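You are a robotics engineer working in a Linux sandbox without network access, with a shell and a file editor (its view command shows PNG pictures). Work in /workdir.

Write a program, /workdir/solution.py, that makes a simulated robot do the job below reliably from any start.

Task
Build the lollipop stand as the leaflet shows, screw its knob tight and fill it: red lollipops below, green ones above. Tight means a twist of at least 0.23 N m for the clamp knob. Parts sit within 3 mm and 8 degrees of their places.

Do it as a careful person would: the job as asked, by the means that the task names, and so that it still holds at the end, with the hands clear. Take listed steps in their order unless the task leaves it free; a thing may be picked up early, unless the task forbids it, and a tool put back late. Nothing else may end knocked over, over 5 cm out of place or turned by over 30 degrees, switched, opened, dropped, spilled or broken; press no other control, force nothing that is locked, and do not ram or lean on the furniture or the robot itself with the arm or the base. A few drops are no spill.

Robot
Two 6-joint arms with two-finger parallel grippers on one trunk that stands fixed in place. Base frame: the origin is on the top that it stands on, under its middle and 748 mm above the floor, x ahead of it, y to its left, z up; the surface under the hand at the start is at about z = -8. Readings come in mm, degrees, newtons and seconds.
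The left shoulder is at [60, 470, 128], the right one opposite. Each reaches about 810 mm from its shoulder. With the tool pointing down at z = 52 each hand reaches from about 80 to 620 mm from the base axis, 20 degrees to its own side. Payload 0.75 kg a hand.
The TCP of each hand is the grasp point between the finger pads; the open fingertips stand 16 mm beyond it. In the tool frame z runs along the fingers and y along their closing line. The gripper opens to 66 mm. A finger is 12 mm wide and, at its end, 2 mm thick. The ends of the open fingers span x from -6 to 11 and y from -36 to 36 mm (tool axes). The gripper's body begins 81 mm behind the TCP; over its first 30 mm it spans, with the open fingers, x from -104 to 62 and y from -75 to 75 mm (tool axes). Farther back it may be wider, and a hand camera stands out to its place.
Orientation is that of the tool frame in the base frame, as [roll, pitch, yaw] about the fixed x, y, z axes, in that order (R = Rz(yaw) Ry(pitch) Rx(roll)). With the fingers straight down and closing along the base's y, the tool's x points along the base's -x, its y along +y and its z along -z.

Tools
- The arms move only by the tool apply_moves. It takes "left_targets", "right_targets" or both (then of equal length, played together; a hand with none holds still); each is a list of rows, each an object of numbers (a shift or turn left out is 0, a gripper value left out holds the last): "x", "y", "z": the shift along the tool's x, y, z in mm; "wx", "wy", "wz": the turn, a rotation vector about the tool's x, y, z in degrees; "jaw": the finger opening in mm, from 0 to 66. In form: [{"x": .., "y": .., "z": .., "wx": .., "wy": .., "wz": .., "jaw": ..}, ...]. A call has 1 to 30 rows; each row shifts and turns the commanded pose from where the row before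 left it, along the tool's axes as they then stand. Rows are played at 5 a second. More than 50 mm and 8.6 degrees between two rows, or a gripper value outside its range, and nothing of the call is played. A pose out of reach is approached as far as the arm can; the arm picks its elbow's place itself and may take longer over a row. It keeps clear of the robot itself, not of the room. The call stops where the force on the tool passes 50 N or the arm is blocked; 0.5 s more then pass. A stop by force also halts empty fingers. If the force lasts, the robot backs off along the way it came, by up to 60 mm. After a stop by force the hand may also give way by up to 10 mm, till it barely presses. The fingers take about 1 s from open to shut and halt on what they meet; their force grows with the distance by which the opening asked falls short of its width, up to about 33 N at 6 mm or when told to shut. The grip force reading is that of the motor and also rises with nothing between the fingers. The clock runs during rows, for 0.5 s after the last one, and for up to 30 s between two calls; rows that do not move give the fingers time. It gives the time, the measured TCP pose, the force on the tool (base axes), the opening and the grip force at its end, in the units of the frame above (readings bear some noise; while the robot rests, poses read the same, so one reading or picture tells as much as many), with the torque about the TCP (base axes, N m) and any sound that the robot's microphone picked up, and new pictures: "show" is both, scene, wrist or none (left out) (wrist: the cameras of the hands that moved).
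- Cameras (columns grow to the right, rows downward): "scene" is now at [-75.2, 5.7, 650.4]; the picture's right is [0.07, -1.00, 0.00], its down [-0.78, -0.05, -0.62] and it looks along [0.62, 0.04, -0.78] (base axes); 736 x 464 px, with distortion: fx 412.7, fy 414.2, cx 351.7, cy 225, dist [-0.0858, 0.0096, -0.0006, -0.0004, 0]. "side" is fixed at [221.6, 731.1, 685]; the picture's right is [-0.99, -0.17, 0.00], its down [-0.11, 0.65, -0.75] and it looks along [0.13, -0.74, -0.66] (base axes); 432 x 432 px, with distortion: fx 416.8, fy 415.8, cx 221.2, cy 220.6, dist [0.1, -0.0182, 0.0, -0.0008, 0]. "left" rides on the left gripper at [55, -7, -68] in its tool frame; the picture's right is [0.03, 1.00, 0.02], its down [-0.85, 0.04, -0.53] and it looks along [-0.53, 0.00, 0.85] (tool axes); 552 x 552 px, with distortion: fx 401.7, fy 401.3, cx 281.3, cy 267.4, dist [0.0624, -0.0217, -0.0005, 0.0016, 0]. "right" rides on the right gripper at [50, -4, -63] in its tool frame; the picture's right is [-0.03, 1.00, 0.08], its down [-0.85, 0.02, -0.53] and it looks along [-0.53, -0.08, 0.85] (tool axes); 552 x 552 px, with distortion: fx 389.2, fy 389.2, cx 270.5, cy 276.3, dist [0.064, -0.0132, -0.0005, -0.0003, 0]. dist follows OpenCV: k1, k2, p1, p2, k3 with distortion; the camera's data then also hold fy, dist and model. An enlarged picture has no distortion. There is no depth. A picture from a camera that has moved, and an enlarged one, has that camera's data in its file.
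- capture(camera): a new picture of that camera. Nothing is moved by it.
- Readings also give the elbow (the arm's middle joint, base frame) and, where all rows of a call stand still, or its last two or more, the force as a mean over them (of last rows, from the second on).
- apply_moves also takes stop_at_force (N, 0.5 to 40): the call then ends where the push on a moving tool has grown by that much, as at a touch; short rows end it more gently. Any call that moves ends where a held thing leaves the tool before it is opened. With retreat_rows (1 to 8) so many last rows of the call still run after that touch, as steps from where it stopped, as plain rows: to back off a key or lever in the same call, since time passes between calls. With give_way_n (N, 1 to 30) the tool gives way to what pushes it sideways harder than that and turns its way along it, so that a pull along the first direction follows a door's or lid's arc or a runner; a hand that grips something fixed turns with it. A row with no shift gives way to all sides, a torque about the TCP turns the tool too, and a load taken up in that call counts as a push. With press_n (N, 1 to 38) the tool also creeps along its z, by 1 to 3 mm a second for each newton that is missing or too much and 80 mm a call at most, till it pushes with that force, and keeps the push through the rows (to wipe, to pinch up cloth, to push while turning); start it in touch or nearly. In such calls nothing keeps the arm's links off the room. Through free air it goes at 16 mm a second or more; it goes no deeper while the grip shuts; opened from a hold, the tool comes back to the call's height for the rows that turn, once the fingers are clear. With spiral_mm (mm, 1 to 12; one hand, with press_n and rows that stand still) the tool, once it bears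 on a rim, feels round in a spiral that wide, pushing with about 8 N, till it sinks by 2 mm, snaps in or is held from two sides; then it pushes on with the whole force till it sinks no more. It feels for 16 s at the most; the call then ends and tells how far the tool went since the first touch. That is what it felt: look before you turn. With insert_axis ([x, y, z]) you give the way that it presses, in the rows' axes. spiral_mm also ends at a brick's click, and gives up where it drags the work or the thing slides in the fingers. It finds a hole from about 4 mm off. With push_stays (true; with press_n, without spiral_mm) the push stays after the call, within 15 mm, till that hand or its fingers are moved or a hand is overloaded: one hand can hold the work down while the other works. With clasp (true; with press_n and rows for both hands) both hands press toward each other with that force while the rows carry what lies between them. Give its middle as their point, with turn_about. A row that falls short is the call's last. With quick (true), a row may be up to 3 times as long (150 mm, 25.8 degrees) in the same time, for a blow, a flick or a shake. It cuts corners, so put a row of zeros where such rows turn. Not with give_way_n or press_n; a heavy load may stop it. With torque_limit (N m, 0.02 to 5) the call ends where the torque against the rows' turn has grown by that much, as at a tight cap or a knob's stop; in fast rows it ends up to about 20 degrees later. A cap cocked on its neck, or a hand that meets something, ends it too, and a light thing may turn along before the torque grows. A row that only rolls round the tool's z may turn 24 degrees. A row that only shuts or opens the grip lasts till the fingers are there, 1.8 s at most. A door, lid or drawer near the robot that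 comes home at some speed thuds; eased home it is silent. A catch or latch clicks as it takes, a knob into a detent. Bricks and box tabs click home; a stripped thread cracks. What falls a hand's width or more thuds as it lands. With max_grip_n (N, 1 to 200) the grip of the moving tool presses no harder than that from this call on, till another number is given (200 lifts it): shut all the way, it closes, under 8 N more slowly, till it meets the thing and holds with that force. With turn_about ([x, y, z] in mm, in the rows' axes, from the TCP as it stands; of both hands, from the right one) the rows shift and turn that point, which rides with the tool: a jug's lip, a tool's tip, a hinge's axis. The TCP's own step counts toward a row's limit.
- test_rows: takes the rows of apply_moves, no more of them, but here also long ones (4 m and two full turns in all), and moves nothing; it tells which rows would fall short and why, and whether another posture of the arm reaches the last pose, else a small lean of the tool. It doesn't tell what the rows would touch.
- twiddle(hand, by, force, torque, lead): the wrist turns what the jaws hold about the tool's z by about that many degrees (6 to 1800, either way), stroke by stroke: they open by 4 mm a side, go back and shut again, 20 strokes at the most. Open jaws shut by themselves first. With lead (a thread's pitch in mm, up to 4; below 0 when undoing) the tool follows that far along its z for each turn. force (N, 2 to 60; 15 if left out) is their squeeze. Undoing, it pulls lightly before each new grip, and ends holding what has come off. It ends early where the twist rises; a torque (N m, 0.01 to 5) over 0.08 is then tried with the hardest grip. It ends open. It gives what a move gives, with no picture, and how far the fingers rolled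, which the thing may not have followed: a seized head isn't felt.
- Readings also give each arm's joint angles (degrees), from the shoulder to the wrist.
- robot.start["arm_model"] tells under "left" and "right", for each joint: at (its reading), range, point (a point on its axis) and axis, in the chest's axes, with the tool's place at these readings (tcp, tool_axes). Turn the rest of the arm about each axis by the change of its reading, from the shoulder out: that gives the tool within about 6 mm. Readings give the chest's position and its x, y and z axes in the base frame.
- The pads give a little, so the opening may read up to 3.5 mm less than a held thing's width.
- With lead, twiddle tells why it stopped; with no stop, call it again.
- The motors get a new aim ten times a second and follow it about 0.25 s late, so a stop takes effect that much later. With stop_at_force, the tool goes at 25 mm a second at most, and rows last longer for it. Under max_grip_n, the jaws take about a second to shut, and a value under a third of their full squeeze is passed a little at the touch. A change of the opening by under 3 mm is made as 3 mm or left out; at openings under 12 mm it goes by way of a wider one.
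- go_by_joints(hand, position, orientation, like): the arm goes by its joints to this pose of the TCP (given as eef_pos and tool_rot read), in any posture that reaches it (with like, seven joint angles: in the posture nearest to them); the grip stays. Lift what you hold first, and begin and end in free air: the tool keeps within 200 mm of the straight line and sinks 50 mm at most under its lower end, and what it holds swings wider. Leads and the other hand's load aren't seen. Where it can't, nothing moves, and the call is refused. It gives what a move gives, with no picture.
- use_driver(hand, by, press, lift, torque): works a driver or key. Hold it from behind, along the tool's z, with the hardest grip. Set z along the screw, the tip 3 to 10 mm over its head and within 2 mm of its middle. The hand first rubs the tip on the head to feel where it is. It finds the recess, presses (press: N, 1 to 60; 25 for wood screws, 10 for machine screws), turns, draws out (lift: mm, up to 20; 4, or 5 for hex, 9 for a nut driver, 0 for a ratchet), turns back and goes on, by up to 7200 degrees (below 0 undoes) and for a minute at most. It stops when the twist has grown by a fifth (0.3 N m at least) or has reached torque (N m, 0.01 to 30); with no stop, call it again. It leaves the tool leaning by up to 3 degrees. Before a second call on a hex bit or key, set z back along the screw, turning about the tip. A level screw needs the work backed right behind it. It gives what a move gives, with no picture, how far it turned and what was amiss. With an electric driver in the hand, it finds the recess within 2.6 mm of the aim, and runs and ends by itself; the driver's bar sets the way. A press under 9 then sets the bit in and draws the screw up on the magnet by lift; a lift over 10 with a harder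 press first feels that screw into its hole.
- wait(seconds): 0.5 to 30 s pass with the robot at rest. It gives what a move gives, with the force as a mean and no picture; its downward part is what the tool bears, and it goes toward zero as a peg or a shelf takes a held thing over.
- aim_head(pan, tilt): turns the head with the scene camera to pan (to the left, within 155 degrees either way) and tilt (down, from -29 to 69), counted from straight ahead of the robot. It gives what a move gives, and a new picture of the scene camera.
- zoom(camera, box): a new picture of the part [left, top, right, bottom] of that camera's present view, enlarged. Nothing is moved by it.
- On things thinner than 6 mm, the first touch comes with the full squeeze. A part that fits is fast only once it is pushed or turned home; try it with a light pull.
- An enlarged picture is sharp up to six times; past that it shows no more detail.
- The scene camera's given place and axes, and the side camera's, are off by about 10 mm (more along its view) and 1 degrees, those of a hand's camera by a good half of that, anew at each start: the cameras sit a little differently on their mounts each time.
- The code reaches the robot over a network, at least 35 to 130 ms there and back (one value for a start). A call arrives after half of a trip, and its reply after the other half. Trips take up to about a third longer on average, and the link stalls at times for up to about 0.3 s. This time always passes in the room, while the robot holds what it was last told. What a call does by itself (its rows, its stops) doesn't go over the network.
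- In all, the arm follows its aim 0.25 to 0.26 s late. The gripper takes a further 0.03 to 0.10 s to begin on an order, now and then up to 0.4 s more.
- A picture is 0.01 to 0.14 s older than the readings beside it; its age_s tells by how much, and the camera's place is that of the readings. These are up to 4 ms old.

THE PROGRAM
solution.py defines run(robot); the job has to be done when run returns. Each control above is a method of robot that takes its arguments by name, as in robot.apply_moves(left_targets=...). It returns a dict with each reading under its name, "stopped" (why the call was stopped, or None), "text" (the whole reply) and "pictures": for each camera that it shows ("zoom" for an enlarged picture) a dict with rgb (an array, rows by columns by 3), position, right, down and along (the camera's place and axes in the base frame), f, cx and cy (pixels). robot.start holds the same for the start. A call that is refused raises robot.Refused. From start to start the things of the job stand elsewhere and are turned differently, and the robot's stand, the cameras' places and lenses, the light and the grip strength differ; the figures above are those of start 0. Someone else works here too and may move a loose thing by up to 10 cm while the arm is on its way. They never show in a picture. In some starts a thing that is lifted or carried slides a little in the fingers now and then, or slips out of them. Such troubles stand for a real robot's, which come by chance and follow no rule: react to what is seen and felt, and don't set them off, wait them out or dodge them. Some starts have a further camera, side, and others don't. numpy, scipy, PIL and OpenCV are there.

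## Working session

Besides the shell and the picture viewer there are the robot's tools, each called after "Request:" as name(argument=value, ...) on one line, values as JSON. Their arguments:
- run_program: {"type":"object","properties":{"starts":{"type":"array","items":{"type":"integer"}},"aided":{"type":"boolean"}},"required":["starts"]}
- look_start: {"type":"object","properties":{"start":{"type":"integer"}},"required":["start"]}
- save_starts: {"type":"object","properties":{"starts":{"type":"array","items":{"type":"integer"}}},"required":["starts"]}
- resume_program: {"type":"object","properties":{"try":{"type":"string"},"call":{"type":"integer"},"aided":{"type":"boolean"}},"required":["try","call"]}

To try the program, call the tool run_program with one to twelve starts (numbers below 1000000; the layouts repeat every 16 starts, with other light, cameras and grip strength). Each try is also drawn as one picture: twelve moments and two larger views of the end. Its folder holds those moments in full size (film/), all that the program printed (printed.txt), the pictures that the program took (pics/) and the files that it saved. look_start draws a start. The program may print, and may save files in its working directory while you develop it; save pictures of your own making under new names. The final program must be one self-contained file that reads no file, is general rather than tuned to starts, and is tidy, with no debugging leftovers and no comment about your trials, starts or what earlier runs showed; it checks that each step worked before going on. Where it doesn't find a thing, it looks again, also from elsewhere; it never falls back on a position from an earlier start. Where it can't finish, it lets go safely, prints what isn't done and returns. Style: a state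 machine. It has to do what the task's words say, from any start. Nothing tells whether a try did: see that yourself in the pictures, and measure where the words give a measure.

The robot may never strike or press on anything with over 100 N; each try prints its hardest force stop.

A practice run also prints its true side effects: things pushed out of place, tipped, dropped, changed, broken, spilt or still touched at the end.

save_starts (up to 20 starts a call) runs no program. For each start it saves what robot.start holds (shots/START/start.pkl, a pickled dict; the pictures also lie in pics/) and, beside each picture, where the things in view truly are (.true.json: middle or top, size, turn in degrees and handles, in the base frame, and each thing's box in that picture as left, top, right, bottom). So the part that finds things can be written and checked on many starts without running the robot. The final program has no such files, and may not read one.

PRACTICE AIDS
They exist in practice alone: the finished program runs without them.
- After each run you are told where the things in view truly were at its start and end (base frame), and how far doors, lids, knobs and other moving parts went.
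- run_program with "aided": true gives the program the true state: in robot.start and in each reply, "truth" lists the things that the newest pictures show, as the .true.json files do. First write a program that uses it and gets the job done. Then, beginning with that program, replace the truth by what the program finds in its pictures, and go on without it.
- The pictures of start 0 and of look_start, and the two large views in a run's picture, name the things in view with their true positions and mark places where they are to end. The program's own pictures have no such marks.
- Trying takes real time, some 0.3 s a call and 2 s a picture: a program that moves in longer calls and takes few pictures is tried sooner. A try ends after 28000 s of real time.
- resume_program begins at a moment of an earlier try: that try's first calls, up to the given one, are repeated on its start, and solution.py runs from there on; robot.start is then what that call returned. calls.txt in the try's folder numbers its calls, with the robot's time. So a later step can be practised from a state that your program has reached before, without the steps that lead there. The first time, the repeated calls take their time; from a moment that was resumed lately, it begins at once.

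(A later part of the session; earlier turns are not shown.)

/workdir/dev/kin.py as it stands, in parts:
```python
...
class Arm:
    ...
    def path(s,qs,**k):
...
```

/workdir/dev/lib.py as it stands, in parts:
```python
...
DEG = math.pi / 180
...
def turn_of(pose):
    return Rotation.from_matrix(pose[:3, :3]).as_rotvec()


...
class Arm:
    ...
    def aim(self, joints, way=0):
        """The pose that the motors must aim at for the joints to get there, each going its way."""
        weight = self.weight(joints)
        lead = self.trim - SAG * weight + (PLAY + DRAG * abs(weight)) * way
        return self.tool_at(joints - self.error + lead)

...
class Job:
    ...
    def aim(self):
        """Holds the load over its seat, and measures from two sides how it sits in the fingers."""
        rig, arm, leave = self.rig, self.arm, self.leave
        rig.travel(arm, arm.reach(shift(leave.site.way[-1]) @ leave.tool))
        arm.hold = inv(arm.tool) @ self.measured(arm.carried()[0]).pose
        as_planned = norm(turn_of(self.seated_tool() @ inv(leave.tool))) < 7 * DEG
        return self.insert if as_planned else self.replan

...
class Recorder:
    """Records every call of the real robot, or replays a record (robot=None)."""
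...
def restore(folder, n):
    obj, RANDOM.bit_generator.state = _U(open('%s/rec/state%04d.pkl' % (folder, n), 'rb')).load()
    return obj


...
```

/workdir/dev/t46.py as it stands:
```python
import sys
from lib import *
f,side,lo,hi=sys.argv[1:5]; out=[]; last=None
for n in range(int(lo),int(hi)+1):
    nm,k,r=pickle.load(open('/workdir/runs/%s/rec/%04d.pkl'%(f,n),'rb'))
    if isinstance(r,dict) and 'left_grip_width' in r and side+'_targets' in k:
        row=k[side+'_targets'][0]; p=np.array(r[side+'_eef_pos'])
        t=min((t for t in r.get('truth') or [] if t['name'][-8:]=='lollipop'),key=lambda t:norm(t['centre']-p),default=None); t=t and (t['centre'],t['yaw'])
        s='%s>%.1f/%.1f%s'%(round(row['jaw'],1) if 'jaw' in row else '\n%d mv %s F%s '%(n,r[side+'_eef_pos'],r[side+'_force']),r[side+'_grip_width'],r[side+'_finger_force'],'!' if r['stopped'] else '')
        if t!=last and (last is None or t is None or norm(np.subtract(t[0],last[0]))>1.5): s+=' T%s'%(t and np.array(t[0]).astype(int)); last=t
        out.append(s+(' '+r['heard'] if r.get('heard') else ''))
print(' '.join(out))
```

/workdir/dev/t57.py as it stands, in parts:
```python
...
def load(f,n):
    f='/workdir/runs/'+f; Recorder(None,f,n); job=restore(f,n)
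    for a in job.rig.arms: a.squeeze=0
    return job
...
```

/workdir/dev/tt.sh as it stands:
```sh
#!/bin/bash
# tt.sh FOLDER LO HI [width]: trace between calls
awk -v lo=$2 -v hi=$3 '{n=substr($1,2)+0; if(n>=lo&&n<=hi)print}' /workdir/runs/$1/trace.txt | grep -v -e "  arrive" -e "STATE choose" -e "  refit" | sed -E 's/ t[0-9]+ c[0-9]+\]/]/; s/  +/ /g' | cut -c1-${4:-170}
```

```bash
cd /workdir/dev; ./tt.sh 067_start15 880 968 200 | tail -60; cat > t59.py <<'E'
import sys
from lib import *
f,lo,hi=sys.argv[1:4]
for n in range(int(lo),int(hi)+1):
    nm,k,r=pickle.load(open('/workdir/runs/%s/rec/%04d.pkl'%(f,n),'rb'))
    if isinstance(r,dict) and 'left_eef_pos' in r and nm not in('test_rows','zoom','capture'):
        print(n,nm[:5],[ (a[0],len(b)) for a,b in k.items() if 'targets' in a],r['left_eef_pos'],r['right_eef_pos'],(r['stopped'] or '')[:40])
E
python3 t59.py 067_start15 895 962
```

```text
[883] head red [439.86 134.83 2.69] [0.99 1. 0.94]
[883] inspect red [439.88 135.91 3.13] [-0.48 0.58 0.46] [-0.71 -0.68 0.15] 3.17 -107.97 3 0.68
[883] STATE plan
[883] plan red takes 7 direct 0.16 tried 0 ('left', (0.0), array([440., 136., 3.]), array([ 0.05, 0.26, -0.96])) ('left', (0.16), array([351., 98., 104.]), array([-0.73, -0.58, -0.36])) axis [-0.73 -0
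[883] STATE pick
[889] spot [-0.08 -0.3 0. ] 0.72
[909] grip 24.10 24.44 2.90
[910] STATE aim
[916] view right 0 0.90
[919] view right 1 0.81
[922] stand [-0. 0. 0.] -0.07 0.60
[922] measured [-0.82 0.15 -0.21] [ 0.02 -0. 1. ] 3 0.66
[922] STATE insert
[926] stand [-0.01 0.01 0. ] 0.01 0.62
[926] glance [-0.11 0.11 -0.16] [ 0.06 -0. 0. ] 0.71 off [-0.55 -0.39 25.68]
[927] down 13.58 [-0.36 -0.1 0.91] [ 0.01 0.08 -0.07] [-0.7, 0.4, 1.6] 24.10
[928] down 5.79 [-0.27 0.03 0.68] [-0.18 -0.01 -0.24] [0.4, -0.7, 3.0] 24.10
[929] down -2.00 [-0.07 -0.37 1.72] [-0.11 0.08 -0.14] [0.5, 0.5, 3.4] 24.10
[931] view right 1 0.71
[934] stand [-0.01 0.01 0. ] 0.02 0.61
[934] measured [0.44 0.03 0.16] [-0. -0. 1.] 3 0.67
[934] seated [ 0.55 -0.11 -0.1 ] [-0. -0. 1.]
[934] STATE release
[936] STATE verify
[938] view right 1 0.81
[943] stand [-0. 0. 0.] -0.02 0.61
[943] measured [ 2.03 -0.77 1. ] [ 0.03 -0.01 1. ] 3 0.62
[943] mounted red [ 0.44 -0.49 0.93] [ 0.03 -0.01 1. ]
[943] STATE look
[949] stand [ 0.02 -0.03 0. ] 0.01 0.66
[949] STATE inspect
[950] view right 1 0.90
[953] view right 2 0.73
[954] oracle uld fall short: row 29, 30 (row 29: the arm is stretched; short by 3.0 mm and 4.0 degrees; no clear posture reaches the last pose from here; it does with the tool turned by [9.0, -12.0, -
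[955] oracle uld fall short: row 29, 30 (row 29: the arm is stretched; short by 8.0 mm and 5.0 degrees; no clear posture reaches the last pose from here; it does with the tool turned by [9.0, -12.0, -
[956] oracle would fall short: row 30 (row 30: the arm is stretched; short by 22.0 mm and 1.0 degrees; no clear posture reaches the last pose from here; it does with the tool turned by [9.0, -12.0, -3
[957] oracle would fall short: row 30 (row 30: the arm is stretched; short by 22.0 mm and 1.0 degrees; no clear posture reaches the last pose from here; it does with the tool turned by [9.0, -12.0, -3
[958] oracle uld fall short: row 29, 30 (row 29: the arm is stretched; short by 7.0 mm and 7.0 degrees; no clear posture reaches the last pose from here; it does with the tool turned by [9.0, -12.0, -
[959] oracle would fall short: row 30 (row 30: the arm is stretched; short by 18.0 mm and 0.0 degrees; no clear posture reaches the last pose from here; it does with the tool turned by [9.0, -12.0, -3
[960] oracle would fall short: row 30 (row 30: the arm is stretched; short by 18.0 mm and 0.0 degrees; no clear posture reaches the last pose from here; it does with the tool turned by [9.0, -12.0, -3
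[961] oracle ld fall short: row 29, 30 (row 29: the arm is stretched; short by 7.0 mm and 10.0 degrees; no clear posture reaches the last pose from here; it does with the tool turned by [9.0, -12.0, -
[962] oracle would fall short: row 30 (row 30: the arm is stretched; short by 21.0 mm and 1.0 degrees; no clear posture reaches the last pose from here; it does with the tool turned by [9.0, -12.0, -3
[963] oracle would fall short: row 30 (row 30: the arm is stretched; short by 21.0 mm and 1.0 degrees; no clear posture reaches the last pose from here; it does with the tool turned by [9.0, -12.0, -3
[964] oracle uld fall short: row 29, 30 (row 29: the arm is stretched; short by 8.0 mm and 5.0 degrees; no clear posture reaches the last pose from here; it does with the tool turned by [9.0, -12.0, -
[965] oracle would fall short: row 30 (row 30: the arm is stretched; short by 12.0 mm and 0.0 degrees; no clear posture reaches the last pose from here; it does with the tool turned by [9.0, -12.0, -3
[965] SETBACK no free way for the right arm 
[965] STATE recover
[965] STATE look
895 apply [('l', 1)] [439.3, 130.0, 10.1] [318.9, -472.9, 358.8] 
896 apply [('l', 1)] [439.3, 130.0, 10.1] [318.9, -472.9, 358.8] 
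897 apply [('l', 1)] [439.3, 130.0, 10.1] [318.9, -472.9, 358.8] 
898 apply [('l', 1)] [439.3, 130.0, 10.1] [318.8, -472.9, 358.8] 
899 apply [('l', 1)] [439.3, 130.0, 10.1] [318.9, -473.0, 358.8] stopped in row 1 (left hand): the held t
900 apply [('l', 1)] [439.3, 130.0, 10.1] [318.9, -473.0, 358.8] 
901 apply [('l', 1)] [439.3, 130.0, 10.1] [318.9, -473.0, 358.8] 
902 apply [('l', 1)] [439.3, 130.0, 10.1] [318.9, -473.0, 358.8] stopped in row 1 (left hand): the held t
903 apply [('l', 1)] [439.3, 130.0, 10.1] [318.9, -473.0, 358.8] 
904 apply [('l', 1)] [439.3, 130.0, 10.1] [318.9, -473.0, 358.8] 
905 apply [('l', 1)] [439.3, 130.0, 10.1] [318.9, -473.0, 358.8] stopped in row 1 (left hand): the held t
906 apply [('l', 1)] [439.3, 130.0, 10.1] [318.9, -473.0, 358.8] 
907 apply [('l', 1)] [439.3, 130.0, 10.1] [318.9, -473.0, 358.8] 
908 apply [('l', 1)] [439.3, 130.0, 10.1] [318.9, -473.0, 358.8] stopped in row 1 (left hand): the held t
909 apply [('l', 1)] [439.3, 130.0, 10.1] [318.9, -473.0, 358.8] 
910 apply [('l', 9)] [442.6, 127.8, 70.3] [318.9, -473.0, 358.8] 
911 go_by [] [443.0, 127.4, 68.9] [318.9, -473.0, 358.8] 
913 apply [('l', 16)] [227.1, 176.9, 440.7] [318.9, -473.0, 358.8] 
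914 apply [('l', 13)] [363.7, 100.4, 156.6] [318.9, -473.0, 358.8] 
918 apply [('r', 23)] [363.7, 100.4, 156.6] [403.8, -26.4, 159.7] 
921 apply [('r', 23)] [363.7, 100.4, 156.6] [268.7, -59.6, 113.0] 
923 apply [('l', 4)] [363.3, 99.9, 150.7] [268.7, -59.6, 112.9] 
924 apply [('l', 7)] [362.6, 98.7, 140.2] [268.7, -59.7, 112.9] 
927 apply [('l', 8)] [362.9, 98.7, 128.9] [268.7, -59.7, 112.9] 
928 apply [('l', 6)] [363.1, 98.7, 120.8] [268.7, -59.7, 112.9] 
929 apply [('l', 6)] [363.4, 98.2, 114.0] [268.7, -59.7, 112.9] 
933 apply [('r', 17)] [363.5, 98.1, 113.6] [433.0, -21.2, 140.0] 
935 apply [('l', 1)] [363.4, 98.8, 112.5] [433.1, -21.2, 140.0] 
936 apply [('l', 6)] [377.8, 109.9, 121.1] [433.1, -21.2, 140.0] 
940 apply [('r', 12)] [377.8, 110.0, 121.1] [321.5, -89.9, 421.6] 
941 apply [('r', 30)] [377.8, 110.0, 121.1] [363.2, -104.9, 143.4] 
942 apply [('r', 11)] [377.8, 110.0, 121.1] [256.9, -30.1, 125.3] 
945 apply [('r', 28)] [377.8, 110.0, 121.1] [322.3, -473.4, 358.2] 
947 apply [('l', 23)] [311.2, 465.2, 361.9] [322.3, -473.3, 358.2] 
952 apply [('r', 28)] [311.2, 465.5, 361.9] [540.6, -192.4, 148.9] 
```

```bash
cd /workdir/dev; export OMP_NUM_THREADS=1; cat > t60.py <<'E'
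import sys,glob
from lib import *
f='/workdir/runs/'+sys.argv[1]; lo,hi=int(sys.argv[2]),int(sys.argv[3])
for p in sorted(glob.glob(f+'/rec/state*.pkl')):
    n=int(p[-8:-4])
    if lo<=n<=hi:
        Recorder(None,f,0); job=restore(f,n)
        print(n,job.resume,*['%s %d %s %s |'%(a.side[0],a.anchored,(a.command[:3,3]-a.aim(a.joints)[:3,3]).round(1),(turn_of(a.command@inv(a.aim(a.joints)))/DEG).round(1)) for a in job.rig.arms])
E
python3 t60.py 067_start15 700 990; python3 - <<'E'
import pickle
for n in (899,951,952):
    nm,k,r=pickle.load(open('/workdir/runs/067_start15/rec/%04d.pkl'%n,'rb'))
    print(n,nm,r['text'][:900],'\n')
E
```

```text
701 tighten l 1 [ -0.8   1.  -11.7] [ 1.1  0.6 -2.1] | r 1 [-0.1  1.1 -4.6] [-0.6  0.  -0.2] |
723 check_knob l 1 [ -1.5   0.8 -10.9] [1.3 0.9 0.7] | r 1 [-1.3  0.4 -4.5] [-0.7  0.  -0. ] |
732 look l 1 [0.1 0.1 8.5] [-0.8 -0.3 -0.2] | r 1 [ 1.9 -0.3 -5. ] [-0.1  0.5 -0.1] |
738 inspect l 1 [-2.9  0.2 -0.1] [ 0.2 -0.1  0.1] | r 1 [-3.  -2.  -0.2] [-0.3  0.1  0.1] |
747 pick l 1 [-1.5 -0.9 -7.1] [ 0.9  0.1 -0.1] | r 1 [-3.  -2.  -0.2] [-0.3  0.1  0.1] |
770 aim l 0 [1.9 0.1 0.3] [ 0.5 -0.2  0.2] | r 1 [-3.  -2.  -0.2] [-0.3  0.1  0.1] |
780 insert l 1 [-0.8  1.5 -6.4] [ 0.5  0.9 -0. ] | r 1 [-4.8 -0.2 -8.3] [-0.4  0.5 -0.2] |
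789 release l 1 [-0.2  1.6 -7.1] [0.8 0.6 0. ] | r 1 [-4.8 -0.2 -8.3] [-0.4  0.5 -0.2] |
791 verify l 1 [0.5 0.9 3.3] [ 0.2 -0.2 -0.3] | r 1 [-4.8 -0.2 -8.3] [-0.4  0.5 -0.2] |
793 look l 1 [0.5 0.9 3.3] [ 0.2 -0.2 -0.3] | r 1 [-4.8 -0.2 -8.3] [-0.4  0.5 -0.2] |
799 inspect l 1 [-1.7  1.   3.9] [-0.  -0.8  0.3] | r 1 [-6.6 -2.8 -0.5] [-0.3  0.3  0.1] |
807 pick l 1 [ 1.3 -0.3 -2.3] [-0.1  0.3 -0.1] | r 1 [-6.6 -2.8 -0.5] [-0.3  0.3  0.1] |
830 aim l 0 [-0.6  0.4  0.6] [-0.1 -0.1 -0.1] | r 1 [-6.6 -2.8 -0.5] [-0.3  0.3  0.1] |
842 insert l 1 [ 1.   1.7 -5.5] [1.1 0.  0. ] | r 1 [-4.6 -3.  -6.9] [-0.8 -0.1  0.3] |
858 release l 1 [-0.7  1.5 -6.6] [ 0.5 -0.  -0.2] | r 1 [-10.1  -5.9   0.5] [-0.1  0.1  0.5] |
860 verify l 1 [-1.6 -0.2  4.9] [-0.7 -0.2 -0.1] | r 1 [-10.1  -5.9   0.5] [-0.1  0.1  0.5] |
866 look l 1 [-1.6 -0.2  4.9] [-0.7 -0.2 -0.1] | r 1 [-4.  -3.4 -6.4] [-0.6  0.3  0.1] |
873 inspect l 1 [-1.9  0.2  3.8] [-0.1 -0.6 -0.1] | r 1 [-8.2 -2.6  0.6] [-0.1  0.2 -0.3] |
883 pick l 1 [ 1.2 -3.  -6. ] [ 0.5  0.2 -0.4] | r 1 [-8.4 -2.2  0.7] [-0.   0.4  0.4] |
910 aim l 0 [-1.8  0.8 -0.1] [ 0.1  0.5 -0.1] | r 1 [-8.4 -2.7  0.7] [-0.   0.4  0.4] |
922 insert l 1 [ 1.3 -1.  -4.9] [0.3 0.7 0.1] | r 1 [-15.1  -3.9   2.6] [0.1 0.1 0.4] |
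934 release l 1 [ -0.5   1.2 -10.6] [0.8 0.7 0.2] | r 1 [-11.8  -2.6  -7.6] [-0.7  0.6  0.5] |
936 verify l 1 [ 1.4  1.7 -7.1] [ 0.5  0.7 -0.3] | r 1 [-11.8  -2.6  -7.6] [-0.7  0.6  0.5] |
943 look l 1 [ 1.4  1.7 -7.1] [ 0.5  0.7 -0.3] | r 1 [-14.4  -5.    3. ] [0.1 0.2 0.5] |
949 inspect l 1 [-2.   0.9 -0. ] [-0.  -0.1  0.4] | r 1 [-11.   -2.2   5.7] [ 0.1 -0.4  0.1] |
965 look l 1 [-2.   0.9 -0. ] [-0.  -0.1  0.4] | r 1 [-9.6  0.4 -5.8] [-0.   0.3  0.6] |
969 inspect l 1 [-2.   0.9 -0. ] [-0.  -0.1  0.4] | r 1 [-10.7  -2.9   1.1] [-0.2  0.3  0.1] |
985 look l 1 [-2.   0.9 -0. ] [-0.  -0.1  0.4] | r 1 [-11.9   0.5  -8.9] [-0.2  1.   0.5] |
899 apply_moves t: 1313.1
left_eef_pos: [439.3, 130.0, 10.1]
left_tool_rot: [-178.8, -13.1, 80.1]
left_force: [1.2, -1.9, 0.0]
left_mean force: [-0.33, -0.06, 1.85]
left_ft_torque: [0.19, 0.14, 0.06]
left_grip_width: 25.2
left_finger_force: 1.4
left_joint angles: [45.7, 44.8, 0.0, 63.6, -10.1, 80.6, -51.7]
left_elbow: [236.9, 287.8, 299.0]
right_eef_pos: [318.9, -473.0, 358.8]
right_tool_rot: [-178.3, 15.5, 178.4]
right_force: [-1.6, 0.3, -0.7]
right_mean force: [4.95, -0.18, 4.58]
right_ft_torque: [0.04, -0.03, 0.0]
right_grip_width: 24.8
right_finger_force: 0.1
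right_joint angles: [1.2, -23.8, 0.0, 89.3, -2.4, 99.2, 2.3]
right_elbow: [-6.9, -471.0, 427.1]
left joints allow a turn about the tool's z of: [120.0, -220.0]
chest position: [0.0, -0.1, 127.9]
chest axes: [[1.0, 0.0, 0.0], [0.0, 1.0, 0.0], [0.0, 0.0, 1.0]]
head pan, tilt: [0.0, 60.0]
stopped in row 1 (left hand): the held thing left the tool; 

951 test_rows every row is in reach 

952 apply_moves t: 1399.5
left_eef_pos: [311.2, 465.5, 361.9]
left_tool_rot: [-178.1, 15.6, 179.3]
left_force: [4.2, -0.9, 5.6]
left_ft_torque: [0.04, 0.09, 0.0]
left_grip_width: 42.2
left_finger_force: 0.1
left_joint angles: [-0.8, -25.0, 0.0, 89.6, 2.4, 99.9, -1.1]
left_elbow: [-12.8, 469.0, 425.2]
right_eef_pos: [540.6, -192.4, 148.9]
right_tool_rot: [-158.5, 4.8, -23.3]
right_force: [-11.3, -4.6, -2.3]
right_ft_torque: [-0.14, 0.1, 0.02]
right_grip_width: 24.8
right_finger_force: 0.1
right_joint angles: [23.7, 31.9, 0.0, 61.4, 18.6, 74.4, -135.2]
right_elbow: [252.1, -386.1, 351.0]
right joints allow a turn about the tool's z of: [310.0, -40.0]
chest position: [0.0, -0.1, 127.9]
chest axes: [[1.0, 0.0, 0.0], [0.0, 1.0, 0.0], [0.0, 0.0, 1.0]]
head pan, tilt: [0.0, 60.0] 
```

```bash
cd /workdir/dev; export OMP_NUM_THREADS=1; cat > t61.py <<'E'
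import sys,glob,pickle,numpy as np
for f in sys.argv[1:]:
  for d in sorted(glob.glob('/workdir/runs/'+f+'*')):
    seq=[];prev={}
    print(d[14:])
    def flush():
        global seq
        if len(seq)>0: print('  ',' '.join(seq))
        seq=[]
    for p in sorted(glob.glob(d+'/rec/[0-9]*.pkl')):
        import os
        if os.path.getsize(p)>60000: continue
        nm,k,r=pickle.load(open(p,'rb'))
        if not(isinstance(r,dict) and 'left_grip_width' in r): continue
        for s in('left','right'):
            rows=k.get(s+'_targets') if nm=='apply_moves' else None
            if rows and 'jaw' in rows[0]:
                a=rows[0]['jaw']; d_=a-prev[s]
                if -2.4<d_<-2:
                    if not seq: seq.append(p[-8:-4]+s[0])
                    seq.append('%.1f(%+.1f)/%.1f%s'%(r[s+'_grip_width'],r[s+'_grip_width']-a,r[s+'_finger_force'],'!' if r['stopped'] else ''))
            elif rows: flush()
            prev[s]=r[s+'_grip_width']
    flush()
E
python3 t61.py 067
```

```text
067_start119
   0155l 27.4(-0.4)/1.6 26.8(-0.4)/1.2 26.4(-0.3)/1.7! 26.3(+0.2)/3.2!
   0200l 28.3(-0.7)/1.0 27.9(-0.3)/1.6 27.3(-0.3)/2.0! 27.0(+0.0)/2.2! 27.0(+0.3)/3.3
   0250r 27.9(-0.8)/0.0 27.2(-0.6)/0.8 26.7(-0.3)/1.4 26.1(-0.3)/1.3! 25.7(-0.2)/2.7!
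   0918r 27.3(-0.8)/0.0 26.4(-0.6)/0.0 25.7(-0.4)/1.1 25.4(-0.2)/2.2! 25.0(-0.1)/2.1! 25.0(+0.2)/2.9!
   1001l 27.3(-0.8)/0.1 26.3(-0.7)/0.2 25.4(-0.7)/0.1 24.3(-0.8)/0.0 23.3(-0.8)/0.1 22.4(-0.8)/0.0 21.4(-0.8)/0.1 20.4(-0.8)/0.1 19.4(-0.8)/0.0 18.5(-0.7)/0.0 17.4(-0.8)/0.2
   1089l 27.9(-0.8)/0.1 26.7(-0.2)/1.5 26.1(+0.4)/3.9
   1252l 27.3(-0.8)/0.0 26.4(-0.6)/0.3 25.7(-0.4)/1.2 25.2(-0.3)/1.4! 25.0(+0.0)/2.7!
067_start148
   0650r 26.2(-0.8)/0.1 25.3(-0.8)/0.1 24.6(-0.6)/1.5 24.2(-0.3)/2.0! 23.9(-0.1)/3.0!
   0714l 27.1(-0.8)/0.1 26.0(-1.0)/0.0 25.3(-0.6)/0.1 24.6(-0.3)/1.3 24.4(-0.1)/2.0! 24.2(+0.2)/2.2! 17.9(-5.9)/13.2!
   0756l 29.2(-0.8)/0.0 28.3(-0.8)/0.5 27.6(-0.6)/0.8 27.1(-0.4)/1.3! 26.9(-0.1)/2.5! 26.9(+0.3)/3.1
   0827l 26.5(-0.7)/0.0 25.5(-0.6)/0.3 24.8(-0.6)/1.2 24.4(-0.3)/2.3 23.9(-0.1)/2.4! 23.7(-0.1)/2.7!
   0912l 26.0(-0.6)/0.3 24.6(-0.8)/0.4 23.0(-0.8)/0.0 22.1(-0.8)/0.1 21.2(-0.5)/0.4 20.7(-0.3)/1.5 20.0(-0.3)/1.9! 19.8(-0.1)/2.4! 19.8(+0.1)/2.5 19.6(+0.2)/2.7
   0999r 30.6(+2.2)/5.3
   1027l 26.5(-0.7)/0.1 25.5(-0.8)/0.6 24.8(-0.6)/1.0 24.4(-0.3)/1.3 23.9(-0.1)/2.2! 23.7(-0.1)/2.6
   1084l 26.0(-0.6)/0.7 25.5(-0.4)/1.6 25.1(-0.1)/2.1! 24.6(-0.1)/1.5! 24.6(+0.1)/2.9
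067_start15
   0756l 25.8(-0.9)/0.0 25.2(-0.5)/0.4 24.5(-0.5)/1.2 24.1(-0.2)/1.5 23.8(+0.2)/3.0!
   0816l 26.9(-0.5)/0.6 26.2(-0.5)/0.8 25.5(-0.5)/1.4 25.2(-0.1)/2.1! 24.8(-0.2)/4.1
   0893l 26.5(-0.9)/0.1 25.8(-0.6)/0.9 25.2(-0.1)/1.4! 24.8(-0.2)/1.9! 24.5(-0.2)/2.3! 24.1(-0.2)/2.7!
067_start162
   0165r 28.1(-0.7)/0.1 27.6(-0.3)/1.1 27.0(-0.3)/1.1! 26.6(-0.1)/1.9! 26.2(-0.1)/3.0!
   0740r 28.5(-0.8)/0.1 27.4(-0.8)/0.0 26.6(-0.7)/0.4 25.9(-0.5)/1.5 25.6(-0.3)/2.0 25.3(-0.1)/2.6!
   0822l 27.9(-0.8)/0.0 27.0(-0.6)/0.3 26.2(-0.5)/1.1 25.8(-0.2)/1.6! 25.3(-0.3)/1.9! 25.3(+0.1)/2.3! 25.2(+0.1)/2.6!
   0916r 28.3(-0.8)/0.0 27.4(-0.8)/0.1 26.6(-0.6)/1.2 25.9(-0.4)/1.4 25.6(-0.1)/1.9! 25.3(-0.1)/2.6!
   0989l 28.3(-0.7)/0.7 27.6(-0.5)/0.6 27.0(-0.3)/1.2! 26.6(-0.1)/2.4! 26.6(+0.3)/3.7
   1052r 27.6(-0.5)/0.8 27.1(-0.2)/1.7! 26.7(-0.2)/2.3! 26.6(+0.0)/2.3! 26.4(-0.0)/2.7!
   1122l 27.6(-0.5)/1.3! 27.1(-0.2)/1.5! 26.7(-0.2)/1.7! 26.6(+0.0)/3.0!
   1177r 28.3(-0.8)/0.1 27.4(-0.8)/0.0 26.6(-0.6)/0.9 25.9(-0.5)/1.6 25.6(-0.3)/2.5! 25.3(-0.1)/2.6!
   1269l 28.6(-0.8)/0.1 27.9(-0.7)/0.1 27.1(-0.5)/0.4! 26.2(-0.7)/1.0! 25.6(-0.3)/2.0! 25.3(+0.2)/3.0
   1370l 28.1(-0.7)/0.1 27.1(-0.8)/0.3 26.4(-0.6)/0.8 25.9(-0.2)/1.5! 25.5(-0.2)/2.3! 25.3(+0.1)/2.5 25.2(+0.1)/3.0!
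067_start163
   0159r 26.0(-0.8)/0.0 25.2(-0.5)/0.6 24.8(-0.3)/1.9 24.6(+0.1)/2.4! 24.4(+0.1)/2.8!
   0783l 25.8(-0.8)/0.6 25.4(-0.3)/2.1 25.2(-0.1)/2.5! 25.2(+0.1)/1.9! 25.0(+0.1)/3.1!
   0825l 26.0(-0.8)/0.1 25.0(-0.7)/0.1 24.1(-0.8)/0.2 23.5(-0.3)/1.5 23.1(-0.1)/2.4 23.1(+0.1)/2.4! 22.9(+0.1)/3.1
   0903r 30.9(+2.2)/6.5
   0931r 25.2(-0.3)/1.2 25.0(-0.1)/2.6
   1033r 25.8(-1.0)/0.1 25.2(-0.5)/0.8 24.8(-0.3)/2.2 24.6(+0.1)/3.1!
   1142r 25.4(-1.0)/0.1 24.8(-0.5)/1.0 24.4(-0.3)/2.2 24.1(-0.2)/2.6!
   1188r 26.2(-0.8)/0.1 25.4(-0.5)/0.5 24.8(-0.3)/1.9 24.6(-0.1)/2.4 24.4(-0.1)/2.6!
   1261l 25.8(-0.8)/0.0 25.2(-0.3)/1.1 24.8(-0.1)/1.8 24.6(+0.1)/2.6!
   1316r 25.4(-0.7)/0.0 24.6(-0.5)/0.1 23.9(-0.4)/1.4 23.7(-0.1)/1.7 23.5(+0.1)/2.2! 23.3(+0.1)/2.5 23.5(+0.3)/3.2
   1394l 30.7(-0.7)/0.1 29.6(-1.0)/0.2 28.8(-0.7)/0.1 27.5(-1.0)/0.1 26.7(-0.7)/0.0 25.6(-0.8)/0.0 25.0(-0.3)/0.7 24.6(-0.1)/1.8 24.4(+0.1)/2.7!
   1480r 25.4(-0.7)/0.2 24.6(-0.5)/0.2 23.9(-0.4)/1.3 23.7(-0.1)/2.0 23.5(+0.1)/2.6
067_start166
   0157r 24.8(-1.1)/0.0 24.1(-0.7)/0.1 23.0(-0.7)/0.5 22.7(-0.3)/1.8 22.7(+0.1)/3.3!
   0777l 24.8(-1.1)/0.0 24.5(-0.3)/0.6 24.1(+0.0)/2.1! 24.1(+0.4)/2.2 23.8(+0.1)/2.9
   0860r 24.8(-0.7)/0.0 23.8(-0.6)/0.3 23.4(-0.3)/1.8 23.4(-0.0)/3.0
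   0967l 24.8(-0.7)/0.0 23.8(-0.6)/0.3 23.4(-0.3)/1.7 23.0(-0.4)/2.7
   1026l 25.2(-0.7)/0.1 24.5(-0.7)/0.7 24.1(-0.3)/1.7 23.8(+0.1)/2.3 23.8(+0.1)/2.9!
   1076r 25.2(-0.7)/0.1 24.5(-0.7)/1.4 24.5(+0.1)/2.0 24.1(+0.0)/2.5! 24.1(+0.4)/3.6
   1144l 24.8(-0.7)/0.1 23.8(-0.6)/0.9 23.4(-0.3)/2.1 23.0(-0.4)/2.4 23.0(+0.0)/3.1
   1205r 24.8(-1.1)/0.0 24.1(-0.7)/0.4 23.4(-0.3)/1.8 23.0(-0.4)/2.9
   1275r 25.2(-0.7)/0.1 24.1(-1.1)/0.0 23.8(-0.3)/0.9 23.4(-0.0)/2.2 22.7(-0.3)/1.4 22.3(-0.3)/2.2 22.3(+0.0)/2.4! 22.3(+0.0)/3.4
   1357l 25.2(-0.7)/0.1 24.1(-1.1)/0.2 23.8(-0.3)/1.0 23.4(-0.0)/2.3 23.0(+0.0)/3.2
067_start174
   0161l 25.2(-0.6)/1.1 24.8(-0.2)/1.2 24.2(-0.4)/1.5! 24.0(+0.0)/2.2! 24.0(+0.2)/2.6
   0753r 26.2(-0.8)/0.1 25.2(-0.8)/0.1 24.5(-0.5)/0.8 23.8(-0.5)/0.7 23.5(-0.1)/1.7 23.2(-0.1)/2.2! 23.0(+0.0)/2.6!
   0828r 26.0(-0.8)/0.1 25.2(-0.6)/0.6 24.8(-0.2)/1.5 24.2(-0.4)/1.8! 24.0(+0.0)/2.7!
   0910r 26.0(-0.8)/0.0 25.2(-0.6)/0.8 24.5(-0.3)/1.7! 24.2(-0.1)/1.5! 24.2(+0.2)/3.2
   0986r 26.0(-0.8)/0.1 25.0(-0.8)/0.1 24.0(-0.8)/0.6 23.5(-0.3)/1.4 23.2(-0.1)/1.8! 23.0(+0.0)/2.3! 23.0(+0.2)/3.2
   1047l 25.5(-0.8)/0.7 25.0(-0.3)/1.4 24.5(-0.3)/1.4! 24.2(-0.1)/2.9!
   1110l 26.2(-0.8)/0.0 25.5(-0.5)/0.3 25.0(-0.3)/1.4 24.5(-0.1)/0.4! 24.0(-0.3)/1.7! 24.0(+0.2)/3.1!
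   1184l 25.8(-0.8)/0.1 24.8(-0.8)/0.1 24.0(-0.6)/0.6 23.5(-0.3)/1.9 23.2(-0.1)/2.1! 23.0(+0.0)/2.6
   1284r 25.2(-0.6)/0.5 24.8(-0.2)/1.6! 24.5(-0.1)/2.5! 24.2(-0.1)/2.6!
067_start179
   0168l 25.3(-0.6)/0.8 24.9(-0.2)/2.1 24.8(+0.2)/2.6!
   0796r 25.9(-0.8)/0.1 25.2(-0.7)/0.6 24.8(-0.1)/1.8 24.4(-0.1)/2.7!
   0861l 25.9(-0.8)/0.1 25.1(-0.8)/0.0 24.1(-0.7)/0.1 23.8(-0.2)/1.3 23.6(+0.0)/3.2
   0968l 25.6(-0.7)/0.8 25.1(-0.3)/2.0 24.8(-0.1)/2.6!
   1049l 25.6(-0.8)/0.0 25.1(-0.3)/1.3 24.4(-0.2)/2.3 24.1(+0.4)/3.0
   1149r 25.3(-0.8)/0.0 24.4(-0.8)/0.0 24.0(-0.4)/1.5 23.7(+0.0)/2.4! 23.6(+0.2)/2.9!
   1223l 25.2(-0.5)/0.8 24.8(-0.1)/2.0 24.4(-0.1)/2.3! 24.4(-0.0)/3.0!
   1289r 25.6(-0.7)/0.2 25.1(-0.3)/1.1 24.8(-0.1)/1.9! 24.6(+0.0)/3.1!
   1359l 25.9(-0.8)/0.1 24.9(-0.8)/0.1 23.8(-0.8)/0.1 23.2(-0.5)/1.4 22.9(-0.2)/2.4 22.8(+0.1)/3.1!
   1407l 25.8(-0.8)/0.0 24.8(-0.8)/0.0 24.1(-0.5)/0.7 23.8(-0.1)/2.1 23.6(+0.0)/3.3!
```

```bash
cd /workdir/dev; export OMP_NUM_THREADS=1; cat > t62.py <<'E'
import sys,glob,pickle,os,numpy as np
from collections import Counter
C=Counter(); D={}
for f in sys.argv[1:]:
  for d in sorted(glob.glob('/workdir/runs/'+f+'*')):
    prev={};t=0
    for p in sorted(glob.glob(d+'/rec/[0-9]*.pkl')):
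        if os.path.getsize(p)>60000: t=None; continue
        nm,k,r=pickle.load(open(p,'rb'))
        if not(isinstance(r,dict) and 'left_grip_width' in r): continue
        for s in('left','right'):
            rows=k.get(s+'_targets') if nm=='apply_moves' else None
            if rows and 'jaw' in rows[0] and s in prev:
                a=rows[0]['jaw']; d_=round(a-prev[s],1); o=r[s+'_grip_width']-a
                if d_ in(-2.2,-3,5):
                    C[d_]+=1
                    if t: D.setdefault((d_,bool(r['stopped'])),[]).append(round(r['t']-t,1))
                    if abs(o+0.8*(d_==-2.2))>1.3: print(d[14:],p[-8:-4],s,prev[s],d_,r[s+'_grip_width'],r[s+'_finger_force'],t and round(r['t']-t,1),r['stopped'])
            prev[s]=r[s+'_grip_width']
        t=r['t']
print(C)
for k in D: print(k,sorted(Counter(D[k]).items()))
E
python3 t62.py 062 063 064 065 066 067; python3 t46.py 067_start148 left 712 736
```

```text
062_start119 0286 left 27.0 -2.2 25.4 3.9 0.9 None
062_start119 0429 left 31.5 -2.2 30.2 5.8 1.3 None
062_start15 0180 left 31.3 -3.0 29.6 4.8 1.3 None
062_start15 0181 left 29.6 -2.2 29.6 4.3 0.7 None
062_start166 0335 right 25.2 5.0 28.8 0.0 1.0 None
062_start166 0402 right 24.8 5.0 28.4 0.0 0.8 None
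062_start166 0424 right 24.8 -2.2 23.4 4.0 1.2 None
067_start148 0732 left 26.0 -2.2 17.9 13.2 1.1 stopped in row 1 (left hand): the held thing left the tool; the commanded pose is now the measured one
067_start148 0999 right 30.6 -2.2 30.6 5.3 0.8 None
067_start163 0903 right 30.9 -2.2 30.9 6.5 0.7 None
Counter({-2.2: 668, 5.0: 536, -3.0: 536})
(-2.2, False) [(0.7, 10), (0.8, 138), (0.9, 13), (1.0, 3), (1.1, 1), (1.2, 84), (1.3, 181), (1.4, 36)]
(5.0, False) [(0.7, 11), (0.8, 98), (0.9, 142), (1.0, 237), (1.1, 24), (1.2, 10), (1.3, 1), (1.4, 6), (1.5, 1), (1.6, 2), (1.8, 3), (1.9, 1)]
(-3.0, False) [(0.7, 18), (0.8, 148), (0.9, 17), (1.0, 1), (1.1, 1), (1.2, 92), (1.3, 213), (1.4, 45), (1.5, 1)]
(-2.2, True) [(1.0, 13), (1.1, 17), (1.2, 8), (1.3, 6), (1.4, 9), (1.5, 56), (1.6, 54), (1.7, 25), (1.8, 9), (1.9, 1), (2.0, 4)]

712 mv [461.5, 366.8, 20.0] F[11.9, -0.7, -2.7] >42.1/0.1 T[489 364   6] 29.6>30.1/0.0 27.9>27.1/0.1 32.1>32.2/0.1 29.2>29.2/0.1 27.0>26.0/0.0 31.0>31.1/0.1 28.1>28.1/0.0 25.9>25.3/0.1 30.3>30.1/0.0 27.1>27.1/0.1 24.9>24.6/1.3 29.6>29.7/0.1 26.7>26.7/0.1 24.5>24.4/2.0! 29.4>29.2/0.1 26.2>26.2/0.1 24.0>24.2/2.2! 29.2>29.2/0.1 26.2>26.0/0.5 23.8>17.9/13.2! 18.9>19.1/1.2 42.6>42.1/0.1 
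735 mv [466.9, 372.0, 34.2] F[-4.0, 0.2, -3.1] >42.1/0.1
```

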